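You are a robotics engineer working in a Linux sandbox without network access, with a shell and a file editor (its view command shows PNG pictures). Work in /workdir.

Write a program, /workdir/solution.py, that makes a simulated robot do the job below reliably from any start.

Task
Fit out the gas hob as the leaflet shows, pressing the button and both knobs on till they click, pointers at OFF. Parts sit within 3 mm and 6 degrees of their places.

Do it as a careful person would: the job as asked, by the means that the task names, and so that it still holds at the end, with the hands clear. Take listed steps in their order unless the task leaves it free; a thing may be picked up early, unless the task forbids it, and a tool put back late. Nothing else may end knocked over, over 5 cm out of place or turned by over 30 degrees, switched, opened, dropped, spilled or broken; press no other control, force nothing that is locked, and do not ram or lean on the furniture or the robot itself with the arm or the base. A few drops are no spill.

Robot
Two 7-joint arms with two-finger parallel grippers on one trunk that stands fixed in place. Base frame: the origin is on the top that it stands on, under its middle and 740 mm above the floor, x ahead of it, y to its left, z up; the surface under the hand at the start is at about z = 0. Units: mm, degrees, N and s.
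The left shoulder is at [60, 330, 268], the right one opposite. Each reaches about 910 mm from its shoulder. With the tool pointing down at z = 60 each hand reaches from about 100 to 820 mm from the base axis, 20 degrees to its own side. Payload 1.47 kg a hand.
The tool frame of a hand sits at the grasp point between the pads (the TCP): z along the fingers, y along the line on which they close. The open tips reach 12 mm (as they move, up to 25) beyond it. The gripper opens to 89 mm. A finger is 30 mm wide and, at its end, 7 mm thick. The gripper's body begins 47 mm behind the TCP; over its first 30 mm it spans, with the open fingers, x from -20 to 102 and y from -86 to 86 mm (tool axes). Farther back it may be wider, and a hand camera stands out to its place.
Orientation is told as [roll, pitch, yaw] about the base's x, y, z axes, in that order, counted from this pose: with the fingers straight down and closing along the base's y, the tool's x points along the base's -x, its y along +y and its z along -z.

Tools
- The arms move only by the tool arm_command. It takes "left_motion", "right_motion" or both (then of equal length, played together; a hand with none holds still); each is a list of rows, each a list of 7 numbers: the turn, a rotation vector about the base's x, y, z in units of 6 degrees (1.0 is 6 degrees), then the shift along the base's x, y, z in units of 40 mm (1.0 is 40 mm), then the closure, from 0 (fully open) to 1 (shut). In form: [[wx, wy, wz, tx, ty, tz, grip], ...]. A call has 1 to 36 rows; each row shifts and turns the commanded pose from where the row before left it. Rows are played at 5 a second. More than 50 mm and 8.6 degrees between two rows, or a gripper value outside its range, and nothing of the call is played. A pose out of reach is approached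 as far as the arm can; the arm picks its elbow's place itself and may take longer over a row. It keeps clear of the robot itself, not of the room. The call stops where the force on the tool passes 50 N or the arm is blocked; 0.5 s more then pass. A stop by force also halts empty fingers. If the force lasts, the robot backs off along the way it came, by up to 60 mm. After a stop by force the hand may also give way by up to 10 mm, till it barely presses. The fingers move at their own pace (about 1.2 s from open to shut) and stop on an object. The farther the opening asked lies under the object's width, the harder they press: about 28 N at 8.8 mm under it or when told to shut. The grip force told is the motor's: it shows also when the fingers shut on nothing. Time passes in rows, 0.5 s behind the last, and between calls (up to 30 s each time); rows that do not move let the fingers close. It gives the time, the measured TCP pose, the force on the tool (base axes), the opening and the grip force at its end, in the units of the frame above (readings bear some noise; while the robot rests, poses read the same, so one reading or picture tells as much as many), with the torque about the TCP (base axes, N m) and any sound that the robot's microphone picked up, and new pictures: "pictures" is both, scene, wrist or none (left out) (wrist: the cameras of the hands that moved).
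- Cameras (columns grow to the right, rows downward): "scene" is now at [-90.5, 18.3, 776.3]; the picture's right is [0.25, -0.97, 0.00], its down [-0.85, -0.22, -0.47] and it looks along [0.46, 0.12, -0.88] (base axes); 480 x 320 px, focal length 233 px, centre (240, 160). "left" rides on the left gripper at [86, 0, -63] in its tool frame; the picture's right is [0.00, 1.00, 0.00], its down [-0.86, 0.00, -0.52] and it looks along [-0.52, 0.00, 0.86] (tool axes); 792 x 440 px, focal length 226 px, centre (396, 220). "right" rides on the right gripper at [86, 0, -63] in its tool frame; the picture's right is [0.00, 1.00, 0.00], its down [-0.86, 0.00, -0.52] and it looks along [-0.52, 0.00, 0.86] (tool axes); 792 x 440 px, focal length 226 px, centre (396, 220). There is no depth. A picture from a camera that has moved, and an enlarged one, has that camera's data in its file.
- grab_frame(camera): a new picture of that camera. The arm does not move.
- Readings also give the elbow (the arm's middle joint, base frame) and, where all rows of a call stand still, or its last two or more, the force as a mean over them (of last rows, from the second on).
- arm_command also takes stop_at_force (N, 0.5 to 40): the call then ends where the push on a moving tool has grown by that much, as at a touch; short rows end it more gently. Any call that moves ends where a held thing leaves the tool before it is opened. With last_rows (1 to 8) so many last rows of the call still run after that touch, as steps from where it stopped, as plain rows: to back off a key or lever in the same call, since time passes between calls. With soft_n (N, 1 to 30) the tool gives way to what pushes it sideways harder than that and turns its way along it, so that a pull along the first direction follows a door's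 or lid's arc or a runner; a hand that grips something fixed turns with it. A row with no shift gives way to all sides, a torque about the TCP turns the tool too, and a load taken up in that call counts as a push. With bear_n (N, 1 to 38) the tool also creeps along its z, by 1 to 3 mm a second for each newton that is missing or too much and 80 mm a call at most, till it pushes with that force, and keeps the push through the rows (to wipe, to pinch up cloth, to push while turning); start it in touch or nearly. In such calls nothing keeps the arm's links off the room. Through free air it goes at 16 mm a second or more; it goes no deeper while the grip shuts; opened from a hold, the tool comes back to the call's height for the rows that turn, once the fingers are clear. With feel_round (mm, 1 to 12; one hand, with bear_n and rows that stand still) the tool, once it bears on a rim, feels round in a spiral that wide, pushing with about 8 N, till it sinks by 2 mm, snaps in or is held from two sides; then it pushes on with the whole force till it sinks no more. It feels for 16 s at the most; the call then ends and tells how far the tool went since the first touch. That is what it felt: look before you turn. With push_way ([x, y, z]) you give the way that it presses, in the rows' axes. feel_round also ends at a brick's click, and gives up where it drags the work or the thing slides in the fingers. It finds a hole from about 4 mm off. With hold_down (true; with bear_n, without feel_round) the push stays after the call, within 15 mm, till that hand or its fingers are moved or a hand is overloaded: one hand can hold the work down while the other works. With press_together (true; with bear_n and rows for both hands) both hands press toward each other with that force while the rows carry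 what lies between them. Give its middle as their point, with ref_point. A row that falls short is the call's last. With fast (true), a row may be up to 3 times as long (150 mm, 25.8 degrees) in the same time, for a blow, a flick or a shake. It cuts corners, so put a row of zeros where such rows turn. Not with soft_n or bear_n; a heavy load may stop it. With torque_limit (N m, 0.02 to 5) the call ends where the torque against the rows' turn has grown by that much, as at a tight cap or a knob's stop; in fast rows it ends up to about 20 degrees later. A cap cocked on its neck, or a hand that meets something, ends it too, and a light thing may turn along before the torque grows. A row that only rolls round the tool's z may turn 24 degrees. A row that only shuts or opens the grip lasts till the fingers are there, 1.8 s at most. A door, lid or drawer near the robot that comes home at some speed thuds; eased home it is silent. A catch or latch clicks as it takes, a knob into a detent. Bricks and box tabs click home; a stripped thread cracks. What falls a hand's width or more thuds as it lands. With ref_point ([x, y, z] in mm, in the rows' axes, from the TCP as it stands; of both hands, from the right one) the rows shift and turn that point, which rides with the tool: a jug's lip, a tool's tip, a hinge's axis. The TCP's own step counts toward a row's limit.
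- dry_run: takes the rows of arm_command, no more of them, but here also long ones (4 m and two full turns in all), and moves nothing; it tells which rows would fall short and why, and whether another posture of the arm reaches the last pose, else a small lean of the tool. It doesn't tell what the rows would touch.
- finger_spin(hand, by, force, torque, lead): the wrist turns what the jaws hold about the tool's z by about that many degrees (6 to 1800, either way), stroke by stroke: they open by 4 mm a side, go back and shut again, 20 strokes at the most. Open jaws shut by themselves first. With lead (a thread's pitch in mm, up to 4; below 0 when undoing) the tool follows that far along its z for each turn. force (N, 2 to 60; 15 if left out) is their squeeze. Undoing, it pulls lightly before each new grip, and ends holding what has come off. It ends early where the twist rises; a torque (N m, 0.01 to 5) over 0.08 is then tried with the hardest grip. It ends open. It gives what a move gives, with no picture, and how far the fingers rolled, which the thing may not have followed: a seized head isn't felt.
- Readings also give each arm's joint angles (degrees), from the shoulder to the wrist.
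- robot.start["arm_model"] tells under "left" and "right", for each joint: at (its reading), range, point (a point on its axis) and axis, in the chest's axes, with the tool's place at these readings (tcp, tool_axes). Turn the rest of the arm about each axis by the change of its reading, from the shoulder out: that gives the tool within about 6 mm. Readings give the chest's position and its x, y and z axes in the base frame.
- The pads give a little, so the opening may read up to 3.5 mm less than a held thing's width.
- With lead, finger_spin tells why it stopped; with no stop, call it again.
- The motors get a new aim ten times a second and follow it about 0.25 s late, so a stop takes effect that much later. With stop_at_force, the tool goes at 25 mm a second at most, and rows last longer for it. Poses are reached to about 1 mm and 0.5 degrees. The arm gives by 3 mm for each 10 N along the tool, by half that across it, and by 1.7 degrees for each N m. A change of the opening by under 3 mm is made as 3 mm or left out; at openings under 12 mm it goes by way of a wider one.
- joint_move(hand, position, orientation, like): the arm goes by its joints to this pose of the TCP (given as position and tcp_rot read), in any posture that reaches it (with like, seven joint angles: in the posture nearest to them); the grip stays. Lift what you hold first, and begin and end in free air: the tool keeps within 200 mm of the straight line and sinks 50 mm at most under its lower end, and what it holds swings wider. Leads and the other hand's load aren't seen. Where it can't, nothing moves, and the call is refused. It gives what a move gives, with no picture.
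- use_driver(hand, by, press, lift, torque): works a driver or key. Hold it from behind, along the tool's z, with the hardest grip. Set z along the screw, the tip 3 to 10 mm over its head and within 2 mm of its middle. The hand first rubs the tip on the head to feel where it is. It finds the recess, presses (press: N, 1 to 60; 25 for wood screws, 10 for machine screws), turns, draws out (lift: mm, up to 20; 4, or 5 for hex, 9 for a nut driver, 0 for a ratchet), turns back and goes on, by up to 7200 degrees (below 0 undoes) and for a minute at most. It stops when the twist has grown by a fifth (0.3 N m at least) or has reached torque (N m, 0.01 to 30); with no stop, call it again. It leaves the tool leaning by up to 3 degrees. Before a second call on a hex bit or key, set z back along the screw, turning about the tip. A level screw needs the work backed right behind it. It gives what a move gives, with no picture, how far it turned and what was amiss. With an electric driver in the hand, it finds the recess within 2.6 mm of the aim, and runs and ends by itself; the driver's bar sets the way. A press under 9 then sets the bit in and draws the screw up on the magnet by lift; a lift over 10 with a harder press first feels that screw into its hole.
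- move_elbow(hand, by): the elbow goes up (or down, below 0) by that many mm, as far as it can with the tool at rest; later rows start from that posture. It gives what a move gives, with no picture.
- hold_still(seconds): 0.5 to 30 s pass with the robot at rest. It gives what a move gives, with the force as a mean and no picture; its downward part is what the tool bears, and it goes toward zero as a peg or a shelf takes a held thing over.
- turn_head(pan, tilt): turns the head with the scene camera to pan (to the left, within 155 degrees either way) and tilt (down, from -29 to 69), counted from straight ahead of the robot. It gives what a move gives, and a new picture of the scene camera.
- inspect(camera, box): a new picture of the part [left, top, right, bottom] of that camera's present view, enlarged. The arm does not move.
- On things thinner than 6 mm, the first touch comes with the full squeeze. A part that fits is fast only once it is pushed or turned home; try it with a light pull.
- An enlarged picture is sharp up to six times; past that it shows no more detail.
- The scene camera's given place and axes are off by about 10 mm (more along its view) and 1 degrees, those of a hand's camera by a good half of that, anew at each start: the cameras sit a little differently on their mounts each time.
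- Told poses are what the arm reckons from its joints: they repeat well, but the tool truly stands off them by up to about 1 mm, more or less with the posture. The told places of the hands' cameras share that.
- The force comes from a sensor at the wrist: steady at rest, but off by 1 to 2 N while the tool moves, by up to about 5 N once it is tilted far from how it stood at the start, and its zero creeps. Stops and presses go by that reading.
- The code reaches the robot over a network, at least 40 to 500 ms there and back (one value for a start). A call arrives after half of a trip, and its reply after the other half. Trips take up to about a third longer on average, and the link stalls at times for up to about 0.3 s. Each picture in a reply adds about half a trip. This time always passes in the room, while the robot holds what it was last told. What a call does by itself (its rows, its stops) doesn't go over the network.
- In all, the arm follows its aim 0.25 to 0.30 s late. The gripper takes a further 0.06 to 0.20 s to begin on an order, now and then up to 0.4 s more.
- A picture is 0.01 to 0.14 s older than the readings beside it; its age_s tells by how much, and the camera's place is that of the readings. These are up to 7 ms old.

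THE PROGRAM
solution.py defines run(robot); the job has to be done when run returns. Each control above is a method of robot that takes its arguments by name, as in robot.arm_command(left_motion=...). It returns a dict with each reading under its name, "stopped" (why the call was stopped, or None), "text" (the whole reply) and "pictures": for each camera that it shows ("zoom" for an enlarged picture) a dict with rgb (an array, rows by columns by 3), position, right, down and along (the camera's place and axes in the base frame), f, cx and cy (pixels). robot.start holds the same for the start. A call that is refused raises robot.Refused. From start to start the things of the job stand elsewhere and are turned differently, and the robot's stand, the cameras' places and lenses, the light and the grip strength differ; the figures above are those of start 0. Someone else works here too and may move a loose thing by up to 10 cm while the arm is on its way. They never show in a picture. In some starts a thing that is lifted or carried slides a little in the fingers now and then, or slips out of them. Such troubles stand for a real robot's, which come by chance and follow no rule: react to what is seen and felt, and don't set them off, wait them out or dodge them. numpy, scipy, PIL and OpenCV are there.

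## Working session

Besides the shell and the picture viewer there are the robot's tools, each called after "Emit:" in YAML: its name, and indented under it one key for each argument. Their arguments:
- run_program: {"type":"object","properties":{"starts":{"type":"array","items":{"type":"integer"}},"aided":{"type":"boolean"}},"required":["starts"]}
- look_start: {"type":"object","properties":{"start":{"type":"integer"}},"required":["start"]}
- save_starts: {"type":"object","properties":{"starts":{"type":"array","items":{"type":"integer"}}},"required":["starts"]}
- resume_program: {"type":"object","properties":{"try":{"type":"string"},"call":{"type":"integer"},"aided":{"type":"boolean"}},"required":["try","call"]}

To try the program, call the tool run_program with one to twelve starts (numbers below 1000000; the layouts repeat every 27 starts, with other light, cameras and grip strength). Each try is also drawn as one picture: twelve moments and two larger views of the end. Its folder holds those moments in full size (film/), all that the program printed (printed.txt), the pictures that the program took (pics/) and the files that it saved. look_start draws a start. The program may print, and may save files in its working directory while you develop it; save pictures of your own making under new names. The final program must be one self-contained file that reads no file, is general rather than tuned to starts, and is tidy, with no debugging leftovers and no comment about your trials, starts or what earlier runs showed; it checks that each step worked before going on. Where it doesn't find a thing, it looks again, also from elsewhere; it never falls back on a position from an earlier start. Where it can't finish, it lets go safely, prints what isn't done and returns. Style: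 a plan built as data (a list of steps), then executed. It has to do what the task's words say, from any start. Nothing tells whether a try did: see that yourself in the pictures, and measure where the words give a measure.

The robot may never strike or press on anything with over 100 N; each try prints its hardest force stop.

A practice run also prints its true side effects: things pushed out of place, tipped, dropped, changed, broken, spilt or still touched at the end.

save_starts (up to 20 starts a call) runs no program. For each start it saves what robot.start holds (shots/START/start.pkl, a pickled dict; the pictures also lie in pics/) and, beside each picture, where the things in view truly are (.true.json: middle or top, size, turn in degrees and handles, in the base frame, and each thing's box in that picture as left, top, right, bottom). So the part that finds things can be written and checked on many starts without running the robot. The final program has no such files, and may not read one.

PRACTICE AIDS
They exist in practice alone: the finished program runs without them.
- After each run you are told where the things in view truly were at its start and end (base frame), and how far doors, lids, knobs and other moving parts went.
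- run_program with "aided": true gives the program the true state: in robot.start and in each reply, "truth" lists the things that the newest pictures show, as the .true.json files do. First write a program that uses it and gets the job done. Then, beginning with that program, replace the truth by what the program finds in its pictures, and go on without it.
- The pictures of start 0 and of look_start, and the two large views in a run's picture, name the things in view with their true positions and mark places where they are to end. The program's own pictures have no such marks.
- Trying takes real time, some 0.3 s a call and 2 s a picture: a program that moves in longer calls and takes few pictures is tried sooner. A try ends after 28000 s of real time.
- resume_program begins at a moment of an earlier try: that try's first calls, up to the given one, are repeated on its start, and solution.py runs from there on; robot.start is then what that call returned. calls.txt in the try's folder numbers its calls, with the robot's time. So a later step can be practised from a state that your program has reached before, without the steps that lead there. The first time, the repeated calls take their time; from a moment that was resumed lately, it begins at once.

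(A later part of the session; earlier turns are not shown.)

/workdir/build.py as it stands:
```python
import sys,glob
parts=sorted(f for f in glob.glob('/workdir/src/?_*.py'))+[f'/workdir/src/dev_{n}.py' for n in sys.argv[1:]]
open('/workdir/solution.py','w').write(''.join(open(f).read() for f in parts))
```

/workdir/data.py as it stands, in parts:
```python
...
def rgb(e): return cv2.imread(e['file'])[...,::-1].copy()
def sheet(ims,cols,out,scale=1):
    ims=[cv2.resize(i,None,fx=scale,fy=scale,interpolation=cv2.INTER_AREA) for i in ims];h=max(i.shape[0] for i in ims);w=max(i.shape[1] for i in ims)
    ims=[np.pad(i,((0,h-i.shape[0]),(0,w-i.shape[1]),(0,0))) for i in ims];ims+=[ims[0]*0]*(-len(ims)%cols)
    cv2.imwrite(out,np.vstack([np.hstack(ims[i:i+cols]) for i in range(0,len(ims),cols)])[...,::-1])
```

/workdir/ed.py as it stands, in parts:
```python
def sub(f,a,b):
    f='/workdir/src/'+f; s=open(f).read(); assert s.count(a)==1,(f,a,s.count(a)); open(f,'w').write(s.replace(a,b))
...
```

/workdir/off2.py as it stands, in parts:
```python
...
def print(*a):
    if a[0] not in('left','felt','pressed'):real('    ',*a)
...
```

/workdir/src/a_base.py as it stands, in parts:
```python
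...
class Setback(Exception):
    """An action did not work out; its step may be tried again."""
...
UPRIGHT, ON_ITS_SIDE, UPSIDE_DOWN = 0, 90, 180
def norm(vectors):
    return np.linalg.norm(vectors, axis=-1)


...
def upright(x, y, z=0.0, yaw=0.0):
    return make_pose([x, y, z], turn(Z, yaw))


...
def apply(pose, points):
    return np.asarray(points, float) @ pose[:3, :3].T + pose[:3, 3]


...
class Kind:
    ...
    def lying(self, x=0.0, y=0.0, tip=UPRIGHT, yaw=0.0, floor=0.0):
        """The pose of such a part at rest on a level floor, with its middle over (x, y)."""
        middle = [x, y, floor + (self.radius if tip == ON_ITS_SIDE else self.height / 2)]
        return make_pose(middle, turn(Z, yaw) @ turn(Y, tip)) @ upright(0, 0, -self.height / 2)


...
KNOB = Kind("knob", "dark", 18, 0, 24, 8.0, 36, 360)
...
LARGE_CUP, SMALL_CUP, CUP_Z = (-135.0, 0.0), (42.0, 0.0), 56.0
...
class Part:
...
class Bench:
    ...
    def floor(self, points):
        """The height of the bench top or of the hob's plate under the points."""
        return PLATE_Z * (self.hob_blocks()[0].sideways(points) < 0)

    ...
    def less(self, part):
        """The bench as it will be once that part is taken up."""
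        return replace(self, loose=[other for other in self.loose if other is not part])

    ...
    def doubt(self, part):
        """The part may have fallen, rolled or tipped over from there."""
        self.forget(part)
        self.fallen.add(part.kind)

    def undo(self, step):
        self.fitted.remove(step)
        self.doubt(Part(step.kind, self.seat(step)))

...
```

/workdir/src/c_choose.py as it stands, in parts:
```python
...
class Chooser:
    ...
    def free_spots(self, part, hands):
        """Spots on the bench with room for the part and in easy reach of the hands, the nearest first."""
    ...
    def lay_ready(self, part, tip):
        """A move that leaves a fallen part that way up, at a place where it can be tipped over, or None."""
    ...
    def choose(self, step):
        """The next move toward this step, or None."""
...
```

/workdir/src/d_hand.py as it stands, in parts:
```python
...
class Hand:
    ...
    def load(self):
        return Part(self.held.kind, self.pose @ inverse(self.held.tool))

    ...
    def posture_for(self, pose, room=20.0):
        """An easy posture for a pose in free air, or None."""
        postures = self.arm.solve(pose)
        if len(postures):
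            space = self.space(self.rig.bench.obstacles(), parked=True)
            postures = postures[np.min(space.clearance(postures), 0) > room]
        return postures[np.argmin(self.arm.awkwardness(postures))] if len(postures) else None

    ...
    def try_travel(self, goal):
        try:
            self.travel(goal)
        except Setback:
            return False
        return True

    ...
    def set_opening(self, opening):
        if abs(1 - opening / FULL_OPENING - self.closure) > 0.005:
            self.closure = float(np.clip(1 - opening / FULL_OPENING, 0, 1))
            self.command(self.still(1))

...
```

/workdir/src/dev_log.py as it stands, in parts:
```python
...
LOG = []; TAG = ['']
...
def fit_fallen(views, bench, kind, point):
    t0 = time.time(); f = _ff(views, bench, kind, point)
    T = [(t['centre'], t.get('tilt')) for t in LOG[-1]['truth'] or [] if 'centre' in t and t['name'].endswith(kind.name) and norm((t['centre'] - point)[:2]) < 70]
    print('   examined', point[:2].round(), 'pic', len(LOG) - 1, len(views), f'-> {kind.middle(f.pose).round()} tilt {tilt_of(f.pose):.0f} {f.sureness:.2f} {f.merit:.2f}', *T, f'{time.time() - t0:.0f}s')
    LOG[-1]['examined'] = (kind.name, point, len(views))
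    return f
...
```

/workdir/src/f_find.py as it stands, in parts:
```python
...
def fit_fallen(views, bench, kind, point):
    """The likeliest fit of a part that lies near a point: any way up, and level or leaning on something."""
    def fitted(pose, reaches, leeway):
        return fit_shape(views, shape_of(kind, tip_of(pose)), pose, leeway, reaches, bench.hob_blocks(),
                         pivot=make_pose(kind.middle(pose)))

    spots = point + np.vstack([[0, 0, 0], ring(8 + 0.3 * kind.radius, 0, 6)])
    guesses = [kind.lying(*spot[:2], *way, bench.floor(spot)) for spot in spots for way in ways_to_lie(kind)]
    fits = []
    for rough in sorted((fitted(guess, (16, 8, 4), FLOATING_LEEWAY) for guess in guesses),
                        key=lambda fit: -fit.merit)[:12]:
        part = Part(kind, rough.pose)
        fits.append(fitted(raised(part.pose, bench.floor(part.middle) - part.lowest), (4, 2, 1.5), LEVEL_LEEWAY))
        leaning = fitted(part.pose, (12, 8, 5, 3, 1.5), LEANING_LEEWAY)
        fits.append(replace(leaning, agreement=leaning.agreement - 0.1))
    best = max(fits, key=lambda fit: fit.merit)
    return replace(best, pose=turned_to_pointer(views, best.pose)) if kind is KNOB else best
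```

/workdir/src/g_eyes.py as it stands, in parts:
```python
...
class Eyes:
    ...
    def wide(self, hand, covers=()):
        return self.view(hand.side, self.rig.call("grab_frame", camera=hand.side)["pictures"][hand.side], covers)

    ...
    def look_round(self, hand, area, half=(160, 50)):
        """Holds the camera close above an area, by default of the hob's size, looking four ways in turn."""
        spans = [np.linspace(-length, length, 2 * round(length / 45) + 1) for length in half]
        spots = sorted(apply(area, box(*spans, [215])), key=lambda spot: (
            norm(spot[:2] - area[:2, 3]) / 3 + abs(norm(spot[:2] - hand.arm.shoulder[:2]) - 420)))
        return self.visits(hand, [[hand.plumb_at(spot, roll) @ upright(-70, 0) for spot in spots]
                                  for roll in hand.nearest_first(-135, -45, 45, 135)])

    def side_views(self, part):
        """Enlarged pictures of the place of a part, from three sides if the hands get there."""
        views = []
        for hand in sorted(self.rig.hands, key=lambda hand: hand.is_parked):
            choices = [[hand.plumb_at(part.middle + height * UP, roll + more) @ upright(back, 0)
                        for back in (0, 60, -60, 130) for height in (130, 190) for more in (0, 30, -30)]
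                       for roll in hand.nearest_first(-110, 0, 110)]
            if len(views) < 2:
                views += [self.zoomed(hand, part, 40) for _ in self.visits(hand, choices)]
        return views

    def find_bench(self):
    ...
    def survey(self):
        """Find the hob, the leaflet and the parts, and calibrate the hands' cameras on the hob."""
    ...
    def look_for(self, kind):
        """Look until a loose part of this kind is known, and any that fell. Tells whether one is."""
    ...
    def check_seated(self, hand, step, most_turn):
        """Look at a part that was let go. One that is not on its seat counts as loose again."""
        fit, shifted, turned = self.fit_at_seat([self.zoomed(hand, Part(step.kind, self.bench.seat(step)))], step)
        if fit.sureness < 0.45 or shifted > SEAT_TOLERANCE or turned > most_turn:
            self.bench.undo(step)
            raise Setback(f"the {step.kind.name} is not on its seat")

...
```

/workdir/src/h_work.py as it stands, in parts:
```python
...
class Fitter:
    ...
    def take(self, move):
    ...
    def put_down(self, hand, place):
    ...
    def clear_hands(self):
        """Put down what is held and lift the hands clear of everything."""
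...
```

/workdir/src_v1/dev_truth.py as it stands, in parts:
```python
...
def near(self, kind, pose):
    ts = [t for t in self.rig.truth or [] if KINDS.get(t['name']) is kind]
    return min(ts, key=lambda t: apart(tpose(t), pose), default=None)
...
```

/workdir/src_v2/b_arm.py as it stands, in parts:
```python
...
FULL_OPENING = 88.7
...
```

```bash
cd /workdir && cat src/h_work.py src/dev_log.py src/dev_flip.py; cat anom.sh ed.py p.py data.py
```

```text
# ----------------------------------------------------------------------------------------------------
# Doing the steps

TRIES_PER_STEP = 20
LOW_HOVER = 30.0
SEATED_WITHIN = 1.8
PRESS_FORCES = (20, 30, 40, 40)


class Fitter:
    def __init__(self, robot):
        self.bench = Bench()
        self.rig = Rig(robot, self.bench)
        self.eyes = Eyes(self.rig)
        self.chooser = Chooser(self.bench, self.rig.hands)

    def approach(self, move):
        """Come down over the part in two stages, looking at it each time. Gives the way down to the grip."""
        hand, part = move.hand, move.part
        hand.set_opening(part.kind.width + OPEN_TO_TAKE)
        for _ in range(4):
            descent = self.chooser.taking(hand, move.grip, part.pose, near=None if hand.is_parked else hand.posture)
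            if descent is None:
                raise Setback(f"the {part.kind.name} needs another grip")
            hand.travel(descent.hover)
            for height in (LOW_HOVER, 0):
                before = part.pose
                self.eyes.measure_loose(hand, part)
                pose = followed(descent.pose, before, part)
                room = hand.space(self.bench.obstacles(without=part)).tool_clearance(pose)
                if apart(pose, descent.pose) > 12 or angle_between(pose, descent.pose) > 10 or room < LEAST_ROOM:
                    break
                descent.pose = pose
                if not height:
                    return descent
                if not hand.glide(raised(pose, descent.height)) or not hand.glide(raised(pose, height)):
                    hand.failed.append(descent.hover)
                    break
            hand.rise(descent.pose[2, 3] + descent.height)
        raise Setback(f"the hand does not get down to the {part.kind.name}")

    def grasp(self, move):
        hand, kind = move.hand, move.part.kind
        descent = self.approach(move)
        there = hand.glide(raised(descent.pose, LOW_HOVER)) and hand.glide(descent.pose, 5, stop_at_force=6)
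        if there:
            hand.set_opening(0)
        else:
            hand.failed.append(descent.hover)
        if not there or abs(hand.opening - kind.width) > 4.5:
            hand.set_opening(kind.width + OPEN_TO_TAKE)
            self.bench.doubt(move.part)
            raise Setback(f"the fingers did not get hold of the {kind.name}")
        return descent

    def take(self, move):
        hand, part = move.hand, move.part
        descent, is_upright = self.grasp(move), tip_of(part.pose) == UPRIGHT
        self.bench.forget(part)
        hand.held = Grip(part.kind, inverse(part.pose) @ hand.pose)
        if is_upright:
            self.eyes.measure_held(hand, tolerance=3)
        hand.glide(raised(descent.pose, descent.height), 12)
        if is_upright:
            self.eyes.measure_held(hand)

    def let_go(self, hand, width, height):
        hand.held = None
        hand.set_opening(width + OPEN_TO_LEAVE)
        hand.rise(height)

    def slide(self, move):
        hand, part = move.hand, move.part
        descent = self.grasp(move)
        start = hand.pose
        hand.glide(make_pose(move.slide + 2 * UP) @ hand.aim, 5, stop_at_force=12)
        part.pose = make_pose((hand.pose[:3, 3] - start[:3, 3]) * [1, 1, 0]) @ part.pose
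        self.let_go(hand, part.kind.width + 6, descent.pose[2, 3] + descent.height)

    def bring_over(self, hand, place, free):
        """Carry the held part over a place; gives the way down and the pose that the part is to have."""
        for short in (0, 3):
            descent = self.chooser.leaving(hand, hand.held, raised(place, short), free, hand.posture)
            if descent:
                hand.travel(descent.hover)
                return descent, make_pose(place[:3, 3], (descent.pose @ inverse(hand.held.tool))[:3, :3])
        raise Setback(f"the {hand.held.kind.name} cannot be put there with this grip")

    def put_down(self, hand, place):
        kind = hand.held.kind
        descent, place = self.bring_over(hand, place, free=True)
        hand.glide(raised(descent.pose, -4), 4, stop_at_force=3)
        part = Part(kind, place)
        self.bench.loose.append(part)
        if not part.stands_on_bench or hand.load.lowest > 3:
            self.bench.doubt(part)
        self.let_go(hand, kind.width, descent.pose[2, 3] + descent.height)

    def put_away(self, hand):
        """Set the held part down upright on the nearest free spot, or else on what is under it."""
        part = hand.load
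        hand.rise(hand.aim[2, 3] + self.bench.carrying_height() - part.lowest)
        for spot in self.chooser.free_spots(part, [hand])[:20]:
            if self.chooser.leaving(hand, hand.held, part.kind.lying(*spot), free=True):
                return self.put_down(hand, part.kind.lying(*spot))
        return self.lower_and_let_go(hand)

    def lower_and_let_go(self, hand):
        part, height = hand.load, hand.aim[2, 3]
        self.bench.doubt(part)
        hand.glide(raised(hand.aim, -height), 5, stop_at_force=3)
        self.let_go(hand, part.kind.width, height)

    def lower_onto_seat(self, hand, step, target):
        """Lower the part until it bears, feeling for the seat if it catches. Tells whether it sank home."""
        def is_home():
            return hand.pose[2, 3] - target[2, 3] < SEATED_WITHIN

        heavy = step.kind is SUPPORT
        if not hand.settle(raised(target, step.lead + 3)):
            return False
        hand.glide(raised(hand.aim, -step.lead - 9), 2, stop_at_force=10 if heavy else 5)
        if not is_home():
            hand.command(hand.still(2), bear_n=12 if heavy else 8, feel_round=4)
            hand.aim = hand.pose
            hand.check_load()
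        return is_home()

    def fit(self, hand, step):
        """Put the held part on its seat and let go."""
        for _ in range(3):
            descent, place = self.bring_over(hand, self.bench.seat(step), free=False)
            on_hob, top = inverse(self.bench.hob) @ place, descent.pose[2, 3] + descent.height
            self.eyes.measure_held(hand)
            if hand.glide(raised(self.bench.hob @ on_hob @ hand.held.tool, step.lead + 14), 12):
                self.eyes.measure_hob(hand)
                self.eyes.measure_held(hand)
                if self.lower_onto_seat(hand, step, self.bench.hob @ on_hob @ hand.held.tool):
                    self.bench.fitted.append(step)
                    self.let_go(hand, step.kind.width, top)
                    return self.eyes.check_seated(hand, step, POINTER_AIM)
            else:
                hand.failed.append(descent.hover)
            hand.rise(top)
        raise Setback(f"the {step.kind.name} does not go onto its seat")

    def press(self, hand, step, clicks_before):
        """Press a seated part with the shut fingertips until it has clicked."""
        seat, top = self.bench.seat(step), step.seat[2] + step.kind.height + tip_reach(0)
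        over, height = make_pose([*seat[:2, 3], top], hand.aim[:3, :3]), hand.aim[2, 3]
        hand.set_opening(0)
        for force in PRESS_FORCES:
            if self.rig.clicks > clicks_before:
                break
            hand.glide(raised(over, 6))
            hand.glide(raised(over, -20), 1, stop_at_force=force)
        hand.rise(height)
        self.eyes.check_seated(hand, step, POINTER_TOLERANCE)
        if self.rig.clicks == clicks_before:
            self.bench.undo(step, seat)
            raise Setback(f"the {step.kind.name} did not click")

    def next_move(self, step):
        """The next move toward a step. If there is none, its parts are looked for anew."""
        for _ in range(3):
            move = self.eyes.look_for(step.kind) and self.chooser.choose(step)
            if move:
                return move
            self.bench.fallen.add(step.kind)
            for part in [part for part in self.bench.loose if part.kind is step.kind]:
                self.bench.doubt(part)
        raise DeadEnd(f"no {step.kind.name} is in sight and in reach")

    def advance(self, step):
        """Make the next move toward a step."""
        move = self.next_move(step)
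        if move.slide is not None:
            return self.slide(move)
        self.take(move)
        if move.onward is not None:
            return self.put_down(move.hand, move.onward)
        clicks = self.rig.clicks
        self.fit(move.hand, step)
        return self.press(move.hand, step, clicks) if step.press else None

    def clear_hands(self):
        """Put down what is held and lift the hands clear of everything."""
        for hand in self.rig.hands:
            for release in (self.put_away, self.lower_and_let_go):
                try:
                    if hand.held:
                        release(hand)
                except Setback as setback:
                    print(setback)
            hand.rise(self.bench.carrying_height() + 40)

    def do(self, step):
        for _ in range(TRIES_PER_STEP):
            try:
                self.advance(step)
            except Setback as setback:
                print(f"{step.label}: {setback}")
                self.clear_hands()
                if isinstance(setback, HobMoved):
                    self.eyes.survey()
            if step in self.bench.fitted:
                return
        raise DeadEnd(f"giving up on this step: {step.label}")

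    def work_through(self, plan):
        """Carry out the plan, look the hob over, and do again what has come undone."""
        self.eyes.find_bench()
        self.eyes.survey()
        for _ in range(3):
            steps = [step for step in plan if step not in self.bench.fitted]
            for step in steps:
                self.do(step)
            if steps:
                self.eyes.look_over()


def followed(tool, before, part):
    """The tool's pose, moved along with a part that was thought to lie at `before`."""
    spin = yaw_of(inverse(before) @ part.pose)
    needless = spin - wrap(spin, part.kind.period) if part.kind.period else spin
    return part.pose @ upright(0, 0, 0, -needless) @ inverse(before) @ tool


def run(robot):
    fitter = Fitter(robot)
    try:
        fitter.work_through(PLAN)
    except (DeadEnd, Setback, robot.Refused) as trouble:
        print(trouble)
    fitter.clear_hands()
    undone = [step.label for step in PLAN if step not in fitter.bench.fitted]
    print("Not done: " + "; ".join(undone) if undone else "The hob is fitted out.")


# ======== development logging
import sys, pickle, time, traceback, os
np.set_printoptions(precision=1, suppress=True, linewidth=200)
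LOG = []; TAG = ['']
_call = Rig.call
def call(self, control, **a):
    self.n = getattr(self, 'n', 0) + 1
    try:
        r = _call(self, control, **a)
    except Exception as e:
        print('   REFUSED', self.n, control, {k: np.round(v, 0).tolist() if isinstance(v, list) else v for k, v in a.items() if 'motion' not in k}, str(e)[:160]); raise
    if r.get('pictures'): self.truth = r.get('truth')
    ex = [ln[:200] for ln in r['text'].split('\n') if not ln.startswith(('left_', 'right_', 'chest', 'head', 'time_s', 'truth')) and 'joints allow' not in ln and 'stops so far' not in ln] if 'time_s' in r and not r.get('pictures') else []
    ex = [e.replace("the commanded pose now lies on the row's line, as far along as the tool got", '').replace('the force on the tool changed by as much as was asked', 'touch') for e in ex]
    ex = [e.replace('stopped in row 2 (left hand): it sank and bears again, or is held from two sides; the commanded pose is now the measured one', 'sank').replace('stopped in row 2 (right hand): it sank and bears again, or is held from two sides; the commanded pose is now the measured one', 'sank').replace('tool went since the first touch', 'went').replace(' hand out of reach, approached as far as the arm can', ' SHORT') for e in ex]
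    if ex and not (len(ex) == 1 and 'touch; ' in ex[0] and a.get('stop_at_force') in (3, 5, 10, 20)):
        h = a.get('hand') or ('left' if 'left_motion' in a else 'right')
        print('  ', self.n, r['time_s'], control, h, r[h + '_position'], r[h + '_tcp_rot'], 'w', r[h + '_grip_width'], *ex)
    return r
Rig.call = call
_view = Eyes.view
def view(self, camera, picture, covers=()):
    v = _view(self, camera, picture, covers)
    hand = next((h for h in self.rig.hands if h.side == camera), None)
    f = sys._getframe(1); names = []
    while f is not None and len(names) < 5:
        names.append(f.f_code.co_name); f = f.f_back
    LOG.append(dict(n=getattr(self.rig, 'n', 0), camera=camera, by=names, step=TAG[0], picture={k: x for k, x in picture.items() if k != 'rgb'}, body=self.rig.spheres(), truth=getattr(self.rig, 'truth', None),
                    tool=hand and hand.pose, opening=hand and hand.opening, mount=self.cameras[camera].mount.copy(), held=hand and hand.held and (hand.held.kind.name, hand.held.tool),
                    hob=self.bench.hob, leaflet=self.bench.leaflet, top=(self.bench.top, self.bench.top_half), loose=[(p.kind.name, p.pose) for p in self.bench.loose], fitted=[PLAN.index(s) for s in self.bench.fitted]))
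    return v
Eyes.view = view
def after(cls, name, fn):
    old = getattr(cls, name)
    def new(self, *a, **k):
        r = old(self, *a, **k); fn(self, r, *a); return r
    setattr(cls, name, new)
_do = Fitter.do
def do(self, step, *a):
    TAG[0] = step.label; print('==', step.label, 'call', self.rig.n, 't', self.rig.readings['time_s'], 'pic', len(LOG))
    return _do(self, step, *a)
Fitter.do = do
def tilt_of(p): return math.degrees(math.acos(np.clip(p[2, 2], -1, 1)))
def pitch_of(m):
    t = min((m.part.pose @ upright(0, 0, 0, a) @ m.grip.tool for a in m.grip.turns(m.part.pose, False)), key=lambda t: t[2, 2]); return round(math.degrees(math.asin(t[2, 0])))
after(Chooser, 'choose', lambda s, m, step: print('   NO MOVE') if m is None else print('   move', m.hand.side, pitch_of(m), m.part.middle.round(), '' if m.onward is None else (m.onward[:2, 3].round(), tip_of(m.onward)), '' if m.slide is None else m.slide.round(), *([f'TILT {tilt_of(m.part.pose):.0f}'] if tilt_of(m.part.pose) > 1 else []), *([f'SQUEEZE {s.squeeze}'] if s.squeeze else [])))
_ff = fit_fallen
def fit_fallen(views, bench, kind, point):
    t0 = time.time(); f = _ff(views, bench, kind, point)
    T = [(t['centre'], t.get('tilt')) for t in LOG[-1]['truth'] or [] if 'centre' in t and t['name'].endswith(kind.name) and norm((t['centre'] - point)[:2]) < 70]
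    print('   examined', point[:2].round(), 'pic', len(LOG) - 1, len(views), f'-> {kind.middle(f.pose).round()} tilt {tilt_of(f.pose):.0f} {f.sureness:.2f} {f.merit:.2f}', *T, f'{time.time() - t0:.0f}s')
    LOG[-1]['examined'] = (kind.name, point, len(views))
    return f
after(Eyes, 'survey', lambda s, r: print('hob', s.bench.hob[:2, 3], round(yaw_of(s.bench.hob), 1), 'leaflet', s.bench.leaflet[:2, 3], 'parts', len(s.bench.loose), s.cameras['left'].mount, s.cameras['right'].mount))
after(Fitter, 'lower_onto_seat', lambda s, r, hand, step, t: print('   home', r, (hand.pose - t)[:3, 3] @ t[:3, :3] * [1, 1, -1]))
after(Eyes, 'fit_at_seat', lambda s, r, views, step, *a: print('   on seat', bool(r[0].sureness > .6 and r[1] < 1.5 and r[2] < 2) or sys._getframe(2).f_code.co_name == 'look_over' and bool(step.kind.colour == 'light' or r[0].agreement > .5 and r[1] < 3), step.kind.name, f'{r[1]:.1f} mm {r[2]:.1f} deg {r[0].agreement:.2f} {r[0].in_sight:.2f} pic', len(LOG) - 1))
_held = fit_held
def fit_held(view, grip, tool, tolerance):
    f = _held(view, grip, tool, tolerance); p = tool @ inverse(grip.tool); d = (f.pose - p)[:3, 3] @ tool[:3, :3]
    if np.abs(d).max() > (2.5 if tolerance > 1 else .7) or f.sureness < .62: print('   SLID pic', len(LOG) - 1, d, f'tilt {tilt_of(f.pose):.1f} {f.agreement:.2f} {f.in_sight:.2f}')
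    return f
_run = run
def run(robot):
    real = sys.stdout; sys.stdout = open('out.txt', 'w', buffering=1); t0 = time.time()
    try:
        _run(robot)
    except Exception:
        print(traceback.format_exc())
    print('real s', round(time.time() - t0), 'cpu', round(time.process_time()))
    pickle.dump(LOG, open('log.pkl', 'wb')); sys.stdout = real


# ======== harness: upset each part once before it is fitted
def work_through(self, plan):
    self.eyes.find_bench(); self.eyes.survey(); bench = self.bench
    random = np.random.default_rng(int(bench.hob[0, 3]))
    for index, step in enumerate(plan):
        kind = step.kind; TAG[0] = 'upset ' + kind.name
        how = 'hob' if kind is SUPPORT else random.choice(['side', 'hob', 'toss', 'toss'] if index < 4 else ['side', 'toss'])
        print('== upset', kind.name, how, 'call', self.rig.n); print('UPSET', kind.name, how)
        try:
            self.eyes.look_for(kind); part = next(p for p in bench.loose if p.kind is kind)
            move = how != 'hob' and replace(self.chooser, bench=bench.less(part)).lay_ready(part, ON_ITS_SIDE) or self.chooser.choose(step)
            self.take(move); hand = move.hand
            if how == 'side' and move.onward is not None: self.put_down(hand, move.onward)
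            else:
                for _ in range(40):
                    spot = apply(bench.hob, [random.uniform(-170, 100), random.uniform(-80, 80), 110]) if how == 'hob' else np.r_[self.chooser.free_spots(part, [hand])[0], 45]
                    if how == 'hob' and kind is SUPPORT: spot = bench.seat(step)[:3, 3] + [*random.uniform(-45, 45, 2), 70]
                    pose = kind.lying(*spot[:2], 0 if how == 'hob' else random.uniform(125, 150), random.uniform(0, 360), spot[2] + 15 * (how != 'hob'))
                    goal = next((q for a in range(0, 360, 30) for q in [hand.posture_for(pose @ upright(0, 0, 0, a) @ hand.held.tool, 8)] if q is not None), None)
                    if goal is not None and hand.try_travel(goal): break
                else: raise Setback('no place to drop it')
                load = hand.load; hand.held = None; hand.set_opening(kind.width + 20); bench.doubt(load); self.clear_hands()
        except Setback as s:
            print('SETBACK', s); self.clear_hands()
        LIMIT[0] = self.rig.n + 260
        self.do(step)
        LIMIT[0] = 1e9
Fitter.work_through = work_through
LIMIT = [1e9]
def limited(s, r, *a):
    if s.rig.n > LIMIT[0]: LIMIT[0] = 1e9; raise DeadEnd('HARNESS LIMIT')
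after(Eyes, 'wide', limited)
#!/bin/bash
# prints only the unusual lines of the runs given
for d in "$@"; do echo "#### $d"; grep -v "on seat True\|home True\|SLID.* 0\.[6-9][0-9] [01]\.[0-9]*$\|SLID.* 1\.00 [01]\.[0-9]*$\|heard: snap\|sank\|^==\|move \(left\|right\) 0 \[[^]]*\]  $\|^hob \|REFUSED.*no way there" $d/out.txt | cut -c1-${W:-170} | uniq -c | sed 's/^ *1 //'; done
def sub(f,a,b):
    f='/workdir/src/'+f; s=open(f).read(); assert s.count(a)==1,(f,a,s.count(a)); open(f,'w').write(s.replace(a,b))
def between(f,a,b,new):
    """replaces from the start of a up to (not including) b; b None = end of file"""
    f='/workdir/src/'+f; s=open(f).read(); assert s.count(a)==1,(f,a,s.count(a)); i=s.index(a); j=len(s) if b is None else s.index(b,i+1)
    open(f,'w').write(s[:i]+new+s[j:])
import glob,sys,time,os
os.environ['OMP_NUM_THREADS']='1'
exec(''.join(open(f).read() for f in sorted(glob.glob('/workdir/src/?_*.py'))))
from data import *
import lay
np.set_printoptions(precision=2,suppress=True,linewidth=170)
KINDS={k.name:k for k in ROUND_KINDS+(SUPPORT,)};KINDS['hob knob']=KNOB
def tpose(t): return upright(*t['centre'][:2],t['centre'][2]-t['size'][2]/2,t['yaw'])
def pic(e): return dict(e['picture'],rgb=rgb(e))
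def runs(*pats): return [r[5:] for p in pats for r in sorted(glob.glob(f'runs/{p}*')) if os.path.exists(r+'/log.pkl')]
def startno(r): return int(r.split('start')[1])
import pickle,json
def cams(r,L):
    C={}
    for k in('scene','left','right'):
        f=f'runs/{r}/pics/000_{k}.png'
        C[k]=Camera(dict(rgb=cv2.imread(f)[...,::-1])) if os.path.exists(f) else Camera(pic(next(e for e in L if e['camera']==k)))
    return C
def mk(e,C,extra=None):
    return View(pic(e),C[e['camera']],e['body'] if extra is None else np.vstack([e['body'],extra]))
def truths(r,name): return [tpose(t) for t in lay.truth(startno(r)) if t['name']==name]
def dp(a,b,period=360): return np.r_[a[:2,3]-b[:2,3],wrap(yaw_of(a)-yaw_of(b),period)]
def draw(view,items,k=2,reach=1.5,box=None):
    im=cv2.resize(np.clip(255*((view.colours-8).clip(0)/255)**.7,0,255).astype('u1'),None,fx=k,fy=k,interpolation=cv2.INTER_CUBIC)
    for shape,pose in items:
        P=shape.edges(pose,view.eye)[0];W=apply(pose,P);S=view.shows(W)
        m=match_edges(view,shape,pose,reach)
        for u,s in zip(view.project(W),S):
            if np.abs(u).max()<3000:cv2.circle(im,tuple(((u+.5)*k-.5).round().astype(int)),1,(255,0,0) if s else (0,0,255),-1)
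        for u in (m.pixels if m else []):cv2.circle(im,tuple(((u+.5)*k-.5).round().astype(int)),1,(255,255,0),-1)
    return im
CAL=pickle.load(open('v/cal.pkl','rb')) if os.path.exists('v/cal.pkl') else {}
def setup(r):
    L=load(r);C=cams(r,L);c=CAL[r]
    for k in C:C[k].mount=c['mounts'][k]
    return L,C,Bench(c['top'],c['top_half'],c['hob'],c['leaflet'])
def robust(A,y,s=.4):
    w=np.ones(len(y))
    for _ in range(8):
        x=np.linalg.solve((A.T*w)@A+1e-3*np.eye(A.shape[1]),A.T@(w*y));w=1/(1+((y-A@x)/s)**2)**2
    return x,np.median(np.abs(y-A@x)),len(y)
def slopes(m,pose,dirs):
    e=m.misses(pose);W=apply(pose,m.points)
    return e,np.stack([((m.view.project(W+.1*(d@pose[:3,:3].T))-m.view.project(W))*m.normals).sum(1)/.1 for d in dirs],1)
def covers(b,e):
    S=[np.zeros((0,4))];items=[(PLAN[i].kind,b.seat(PLAN[i])) for i in e['fitted']]
    if e['held']:items.append((KINDS[e['held'][0]],e['tool']@inverse(e['held'][1])))
    for k,p in items:s=part_spheres(k);S.append(np.c_[apply(p,s[:,:3]),s[:,3]])
    return np.vstack(S)
class FakeRobot:
    class Refused(Exception): pass
    def __init__(s,n): s.start=pickle.load(open(f'shots/{n}/start.pkl','rb'))
def bench_of(e):
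    b=Bench(*e['top'],e['hob'],e['leaflet']);b.loose=[Part(KINDS[n],p) for n,p in e['loose']];b.fitted=[PLAN[i] for i in e['fitted']];return b
def world(run,i):
    e=pickle.load(open(f'runs/{run}/log.pkl','rb'))[i];b=bench_of(e);rig=Rig(FakeRobot(0),b);return b,rig,Chooser(b,rig.hands)
def tilt_of(p): return math.degrees(math.acos(np.clip(p[2,2],-1,1)))
import re
def surveyed(r):
    L=load(r);C=cams(r,L);first=next(e for e in L if 'measure_loose' in e['by'])
    line=next(l for l in open(f'runs/{r}/out.txt') if l.startswith('hob '));m=re.findall(r'\[([^\]]*)\]',line)
    C['left'].mount,C['right'].mount=(np.array(x.split(),float) for x in m[-2:])
    return L,C,bench_of(first),[mk(e,C) for e in L[:L.index(first) if 0 else next(i for i,e in enumerate(L) if e is first)] if 'survey' in e['by']]
import pickle,glob,cv2,numpy as np
def load(run):
    L=pickle.load(open(f'runs/{run}/log.pkl','rb'));F=[f for f in sorted(glob.glob(f'runs/{run}/pics/*.png'),key=lambda f:int(f.split('/')[-1].split('_')[0])) if '/000_' not in f]
    L=[e for e in L if e['n']>0]
    assert len(F)==len(L),(len(F),len(L))
    for e,f in zip(L,F):e['file']=f;e['run']=run
    return L
def rgb(e): return cv2.imread(e['file'])[...,::-1].copy()
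def sheet(ims,cols,out,scale=1):
    ims=[cv2.resize(i,None,fx=scale,fy=scale,interpolation=cv2.INTER_AREA) for i in ims];h=max(i.shape[0] for i in ims);w=max(i.shape[1] for i in ims)
    ims=[np.pad(i,((0,h-i.shape[0]),(0,w-i.shape[1]),(0,0))) for i in ims];ims+=[ims[0]*0]*(-len(ims)%cols)
    cv2.imwrite(out,np.vstack([np.hstack(ims[i:i+cols]) for i in range(0,len(ims),cols)])[...,::-1])
```

```bash
cd /workdir && cat > x.py <<'E'
from ed import *
sub('h_work.py','self.bench.undo(step, seat)','self.bench.undo(step)')
sub('g_eyes.py','''            if len(views) < 2:
                views +=''','''            if len(views) < 2:
                hand.set_opening(FULL_OPENING)
                views +=''')
sub('f_find.py','if kind is KNOB else best','if kind is KNOB and best.is_sure else best')
E
python3 x.py && python3 build.py log flip && python3 -c "import solution"
```

```text
(no output)
```

Emit:
run_program:
  starts: [0,3]
  aided: true

```text
start 0: the program ran to its end; ended at 615 s after 332 calls; force stops 0; side effects: none; picture: runs/029_start0/film.png
truly, at the start (base frame, mm): gas hob middle [306.0, 206.0, 33.0], turned -89.0 degrees; large burner crown middle [173.0, 491.0, 10.0], turned -77.0 degrees; large burner cap middle [315.0, 646.0, 8.0], turned 74.0 degrees; pan support middle [492.0, 572.0, 24.0], turned 42.0 degrees; small burner crown middle [127.0, -104.0, 10.0], turned 141.0 degrees; small burner cap middle [113.0, -200.0, 8.0], turned -56.0 degrees; pan support middle [399.0, -222.0, 24.0], turned 4.0 degrees; hob knob middle [393.0, -72.0, 12.0], turned 6.0 degrees; spark button middle [234.0, -216.0, 9.0], turned 167.0 degrees; gas hob leaflet middle [661.0, 216.0, 133.0], turned -90.0 degrees
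truly, at the end (base frame, mm): gas hob middle [306.0, 206.0, 33.0], turned -89.0 degrees; large burner crown middle [173.0, 491.0, 10.0], turned -77.0 degrees; large burner cap middle [315.0, 646.0, 8.0], turned 74.0 degrees; pan support middle [492.0, 572.0, 24.0], turned 42.0 degrees; small burner crown middle [294.0, 200.0, 58.0], turned -20.0 degrees; small burner cap middle [113.0, -200.0, 8.0], turned -56.0 degrees; pan support middle [399.0, -222.0, 24.0], turned 4.0 degrees; hob knob middle [149.0, 568.0, 12.0], turned -68.0 degrees; hob knob middle [393.0, -72.0, 12.0], turned 6.0 degrees; spark button middle [234.0, -216.0, 9.0], turned 167.0 degrees

start 3: the program ran to its end; ended at 673 s after 361 calls; force stops 0; side effects: none; picture: runs/029_start3/film.png
truly, at the start (base frame, mm): gas hob middle [324.0, 105.0, 33.0], turned -86.0 degrees; large burner cap middle [56.0, 133.0, 8.0], turned 143.0 degrees; pan support middle [487.0, 480.0, 24.0], turned -148.0 degrees; small burner crown middle [93.0, -127.0, 10.0], turned -85.0 degrees; small burner cap middle [218.0, -255.0, 8.0], turned -90.0 degrees; pan support middle [482.0, -246.0, 24.0], turned 110.0 degrees; hob knob middle [156.0, 258.0, 12.0], turned -71.0 degrees; hob knob middle [332.0, -268.0, 12.0], turned -31.0 degrees; spark button middle [239.0, -200.0, 9.0], turned -22.0 degrees; gas hob leaflet middle [659.0, 106.0, 133.0], turned -91.0 degrees
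truly, at the end (base frame, mm): gas hob middle [324.0, 105.0, 33.0], turned -86.0 degrees; large burner crown middle [315.0, 239.0, 57.0], turned -130.0 degrees; large burner cap middle [316.0, 240.0, 68.0], turned -10.0 degrees; pan support middle [289.0, 205.0, 78.0], turned -16.0 degrees; small burner crown middle [327.0, 63.0, 57.0], turned -26.0 degrees; small burner cap middle [326.0, 62.0, 68.0], turned -140.0 degrees; pan support middle [328.0, 63.0, 66.0], turned 94.0 degrees; hob knob middle [156.0, 258.0, 12.0], turned -71.0 degrees; hob knob middle [332.0, -268.0, 12.0], turned -31.0 degrees; spark button middle [239.0, -200.0, 9.0], turned -22.0 degrees; gas hob leaflet middle [659.0, 106.0, 133.0], turned -91.0 degrees
```

```bash
cd /workdir && for d in runs/029_start0 runs/029_start3; do echo "### $d"; grep -v "REFUSED\|on seat True\|home True" $d/out.txt | cut -c1-210 | head -70; done
```

```text
### runs/029_start0
hob [305.8 206.3] -89.2 leaflet [663.2 216.4] parts 9 [-1.6 -0.9  1.4 -0.2  0.3  0.6] [-0.8  1.3  6.6 -0.   0.5  0.3]
== upset small burner crown hob call 51
UPSET small burner crown hob
   move left 0 [ 127. -104.   10.]  
== small crown on its cup call 65 t 128.8 pic 21
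   examined [297. 190.] pic 23 3 -> [292. 200.  65.] tilt 90 0.28 0.34 ([294.0, 200.0, 58.0], 39) 2s
   examined [ 89. 310.] pic 28 1 -> [ 89. 274.  23.] tilt 67 0.36 0.45 1s
   examined [569. 222.] pic 31 3 -> [583. 228.  23.] tilt 90 0.29 0.36 2s
   examined [33. 10.] pic 34 3 -> [43. 15. 23.] tilt 90 0.30 0.36 1s
   examined [-39. 202.] pic 37 3 -> [-71. 207.  23.] tilt 90 0.14 0.15 1s
   examined [-35.  78.] pic 39 2 -> [-53.  54.  23.] tilt 62 0.14 0.17 1s
   examined [341. 330.] pic 46 3 -> [323. 346.  65.] tilt 90 0.26 0.29 2s
   examined [161. 542.] pic 52 3 -> [153. 560.  23.] tilt 90 0.17 0.20 2s
   examined [-15. 494.] pic 55 3 -> [-48. 490.  10.] tilt 0 0.02 0.02 0s
   examined [ 93. 330.] pic 59 1 -> [114. 362.  23.] tilt 67 0.40 0.49 1s
   examined [405. -46.] pic 62 3 -> [393. -63.  23.] tilt 90 0.18 0.20 2s
   examined [ 241. -194.] pic 65 3 -> [ 234. -203.   23.] tilt 90 0.14 0.15 1s
   examined [329. 606.] pic 71 3 -> [320. 607.  23.] tilt 90 0.11 0.12 2s
   examined [ 57. 298.] pic 75 1 -> [ 22. 283.  24.] tilt 74 0.34 0.43 0s
   examined [53. 10.] pic 78 3 -> [45. -2. 23.] tilt 90 0.27 0.33 1s
   examined [ 53. -14.] pic 81 3 -> [46. 13. 19.] tilt 65 0.24 0.30 1s
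   examined [133. 518.] pic 84 3 -> [152. 498.  23.] tilt 90 0.18 0.22 2s
   examined [569. 238.] pic 90 3 -> [576. 240.  23.] tilt 90 0.30 0.31 2s
   examined [ 41. 382.] pic 91 1 -> [ 63. 403.  32.] tilt 63 0.34 0.43 1s
   examined [201. 462.] pic 97 3 -> [190. 487.  23.] tilt 90 0.33 0.41 2s
   examined [ 85. 350.] pic 101 1 -> [ 82. 389.  28.] tilt 74 0.34 0.42 0s
   examined [25. 26.] pic 104 3 -> [33. 23. 23.] tilt 90 0.32 0.32 1s
   examined [  81. -102.] pic 107 3 -> [  81. -102.   10.] tilt 0 0.00 0.00 0s
HARNESS LIMIT
Not done: small crown on its cup; large crown on its cup; small cap on its crown; large cap on its crown; pan support over the small burner; pan support over the large burner; rear knob, pointer at OFF; front k
real s 636 cpu 59
### runs/029_start3
hob [323.5 104.4] -85.7 leaflet [660.1 105.4] parts 9 [ -1.3   1.3 -12.3  -0.   -0.   -0. ] [  0.7   5.3 -12.5   0.1  -0.1  -0.4]
== upset small burner crown toss call 53
UPSET small burner crown toss
   65 136.4 arm_command left [104.0, -136.3, 81.2] [-0.1, 56.7, -44.9] w 28.7 stopped in row 5 (left hand): the held thing left the tool; the commanded pose is now the measured one
SETBACK the small burner crown slipped out of the fingers
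== small crown on its cup call 66 t 137.9 pic 20
   examined [  94. -126.] pic 22 3 -> [  93. -126.   10.] tilt 0 0.86 1.06 ([93.0, -126.0, 10.0], 0) 2s
   move left 0 [  93. -126.   10.]  
small crown on its cup: the small burner crown is no longer where it was
   move left 0 [  62. -184.   10.]  
   SLID pic 32 [ 2.3  0.5 -1.4] tilt 0.1 0.78 0.78
   on seat False small burner crown 1.6 mm 0.0 deg 0.77 1.00 pic 35
== upset large burner crown hob call 110
UPSET large burner crown hob
   move left 0 [ 99. 460.  10.]  
== large crown on its cup call 132 t 248.3 pic 40
   examined [404.  56.] pic 42 3 -> [406.  55.  52.] tilt 0 0.74 0.91 ([407.0, 54.0, 52.0], 0) 2s
   move left 0 [406.  55.  52.]  
== upset small burner cap hob call 160
UPSET small burner cap hob
   move left 0 [ 219. -255.    8.]  
== small cap on its crown call 176 t 322.2 pic 53
   examined [342.  85.] pic 55 3 -> [355.  96.  52.] tilt 16 0.77 0.77 ([355.0, 96.0, 51.0], 16) 1s
   move right 11 [355.  96.  52.]   TILT 16
   SLID pic 56 [ 0.2 -0.4 -4.8] tilt 21.7 0.54 0.76
   SLID pic 57 [0.4 0.3 3.9] tilt 15.4 0.98 0.81
   on seat False small burner cap 1.8 mm 0.0 deg 0.94 1.00 pic 61
== upset large burner cap side call 212
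UPSET large burner cap side
== large cap on its crown call 231 t 424.5 pic 66
   examined [109. 149.] pic 68 3 -> [ 74. 141.   7.] tilt 89 0.25 0.29 ([64.0, 124.0, 8.0], 0) 1s
   examined [ 65. 126.] pic 75 3 -> [ 63. 124.   8.] tilt 0 0.89 0.89 ([64.0, 124.0, 8.0], 0) 1s
   move right 0 [ 63. 124.   8.]  
== upset pan support hob call 278
UPSET pan support hob
   move right 0 [ 480. -245.   24.]  
   290 530.0 arm_command right [521.4, -231.7, 155.4] [0.1, -0.1, -160.0] w 0.0 stopped in row 9 (right hand): the held thing left the tool; the commanded pose is now the measured one
SETBACK the pan support slipped out of the fingers
== pan support over the small burner call 290 t 530.0 pic 87
   examined [ 481. -246.] pic 89 3 -> [ 488. -244.   24.] tilt 0 0.97 0.97 ([488.0, -244.0, 24.0], 0) 3s
   move right 0 [ 488. -244.   24.]  
   SLID pic 94 [ 2.5 -0.6  2.4] tilt 3.6 0.90 0.66
== upset pan support hob call 320
UPSET pan support hob
   move left 0 [485. 479.  24.]  
== pan support over the large burner call 342 t 624.0 pic 102
   examined [292. 204.] pic 104 3 -> [288. 205.  78.] tilt 7 0.73 0.73 ([289.0, 205.0, 78.0], 7) 3s
   NO MOVE
   examined [288. 205.] pic 107 3 -> [288. 205.  78.] tilt 7 0.74 0.74 ([289.0, 205.0, 78.0], 7) 3s
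   NO MOVE
   examined [288. 205.] pic 110 3 -> [288. 205.  78.] tilt 7 0.74 0.74 ([289.0, 205.0, 78.0], 7) 3s
   NO MOVE
no pan support is in sight and in reach
Not done: pan support over the large burner; rear knob, pointer at OFF; front knob, pointer at OFF; spark button
real s 748 cpu 71
```

```bash
cd /workdir && cat > x.py <<'E'
from p import *
L=load('029_start0');M=load('029_start3')
sheet([rgb(L[i]) for i in (21,22,23)]+[rgb(M[i]) for i in (102,103,104)],2,'v/a.png',.8)
E
python3 x.py
```

```text
(no output)
```

View /workdir/v/a.png

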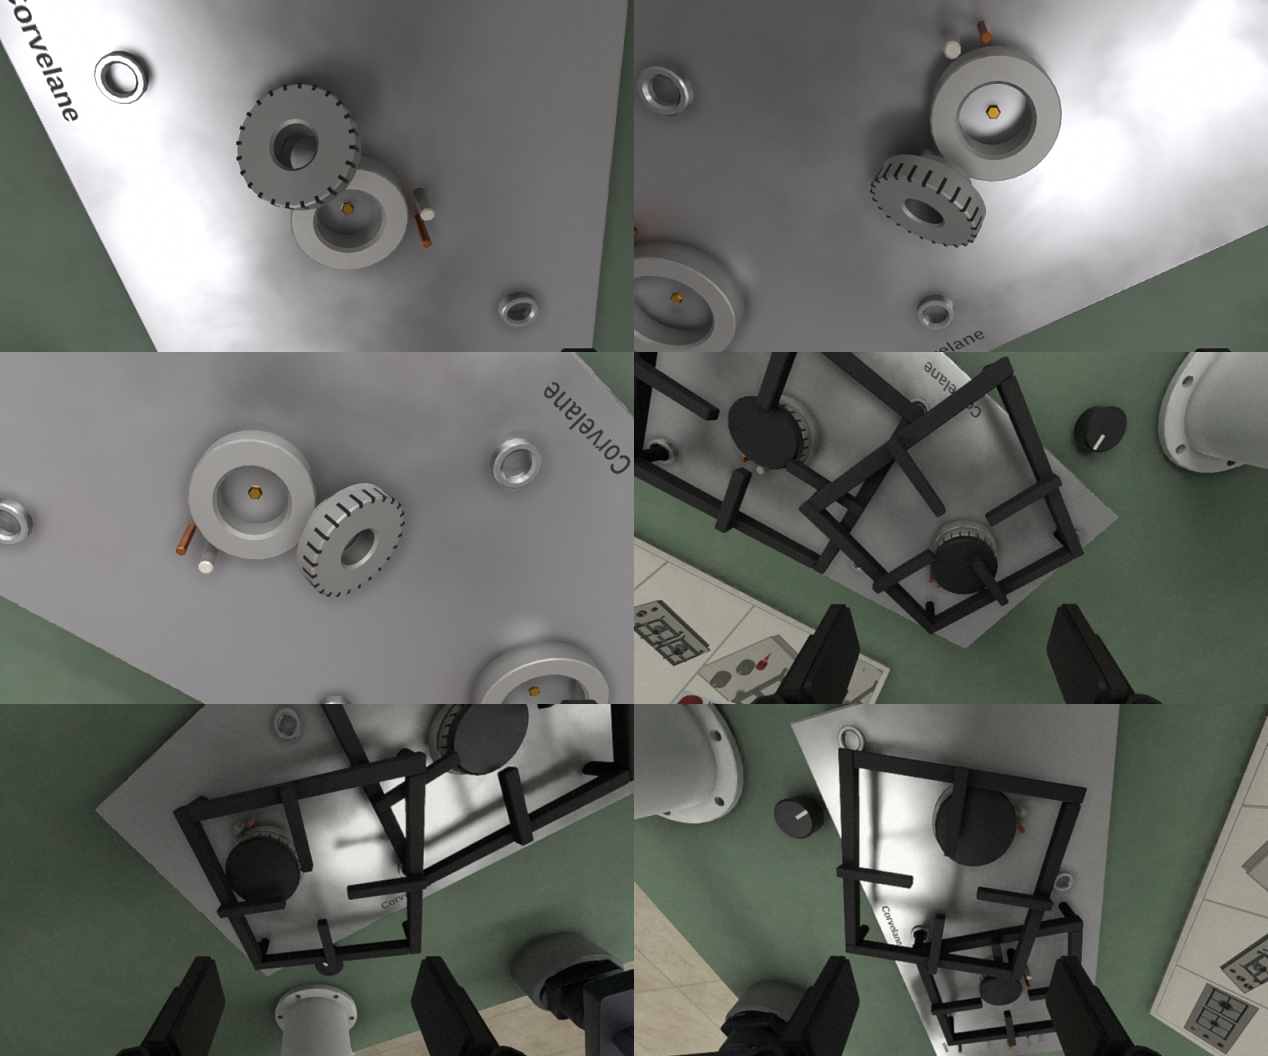

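```bash
cd /workdir && cat > src/dev_scatter.py <<'E'


# ======== harness: drop each round part and picture it
def work_through(self, plan):
    self.eyes.find_bench(); self.eyes.survey(); bench = self.bench
    random = np.random.default_rng(int(bench.hob[0, 3] * 10))
    for index in (0, 1, 2, 3, 6, 8):
        step = plan[index]; kind = step.kind; TAG[0] = 'upset ' + kind.name
        how = random.choice(['side', 'hob', 'hob', 'hobtoss', 'toss'])
        print('UPSET', kind.name, how)
        try:
            self.eyes.look_for(kind); part = next(p for p in bench.loose if p.kind is kind)
            move = how != 'hob' and replace(self.chooser, bench=bench.less(part)).lay_ready(part, ON_ITS_SIDE) or self.chooser.choose(step)
            self.take(move); hand = move.hand
            if how == 'side' and move.onward is not None: self.put_down(hand, move.onward)
            else:
                for _ in range(40):
                    cup = [LARGE_CUP, SMALL_CUP][random.integers(2)]
                    spot = apply(bench.hob, [*(cup + random.uniform(-45, 45, 2)), 100]) if 'hob' in how else np.r_[self.chooser.free_spots(part, [hand])[0], 45]
                    pose = kind.lying(*spot[:2], 0 if how == 'hob' else random.uniform(110, 150), random.uniform(0, 360), spot[2] + 15 * (how != 'hob'))
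                    goal = next((q for a in range(0, 360, 30) for q in [hand.posture_for(pose @ upright(0, 0, 0, a) @ hand.held.tool, 8)] if q is not None), None)
                    if goal is not None and hand.try_travel(goal): break
                else: raise Setback('no place to drop it')
                load = hand.load; hand.held = None; hand.set_opening(kind.width + 20); bench.doubt(load)
        except Setback as s:
            print('SETBACK', s)
        self.clear_hands(); hand = self.rig.working_hand; near = bench.last_seen.get(kind, bench.top)
        for _ in self.eyes.look_round(hand, near, (120, 120)):
            self.eyes.wide(hand)
            T = sorted((t['centre'] for t in LOG[-1]['truth'] if 'centre' in t and t['name'].endswith(kind.name)), key=lambda c: norm(c - near[:3, 3]))
            if T and norm(T[0] - near[:3, 3]) < 250:
                point = np.array(T[0]) + [*random.uniform(-16, 16, 2), 0]
                views = self.eyes.side_views(Part(kind, upright(*point[:2], bench.floor(point))))
                fit_fallen(views, bench, kind, point); break
Fitter.work_through = work_through
E
python3 build.py log scatter && python3 -c "import solution"
```

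```text
(no output)
```

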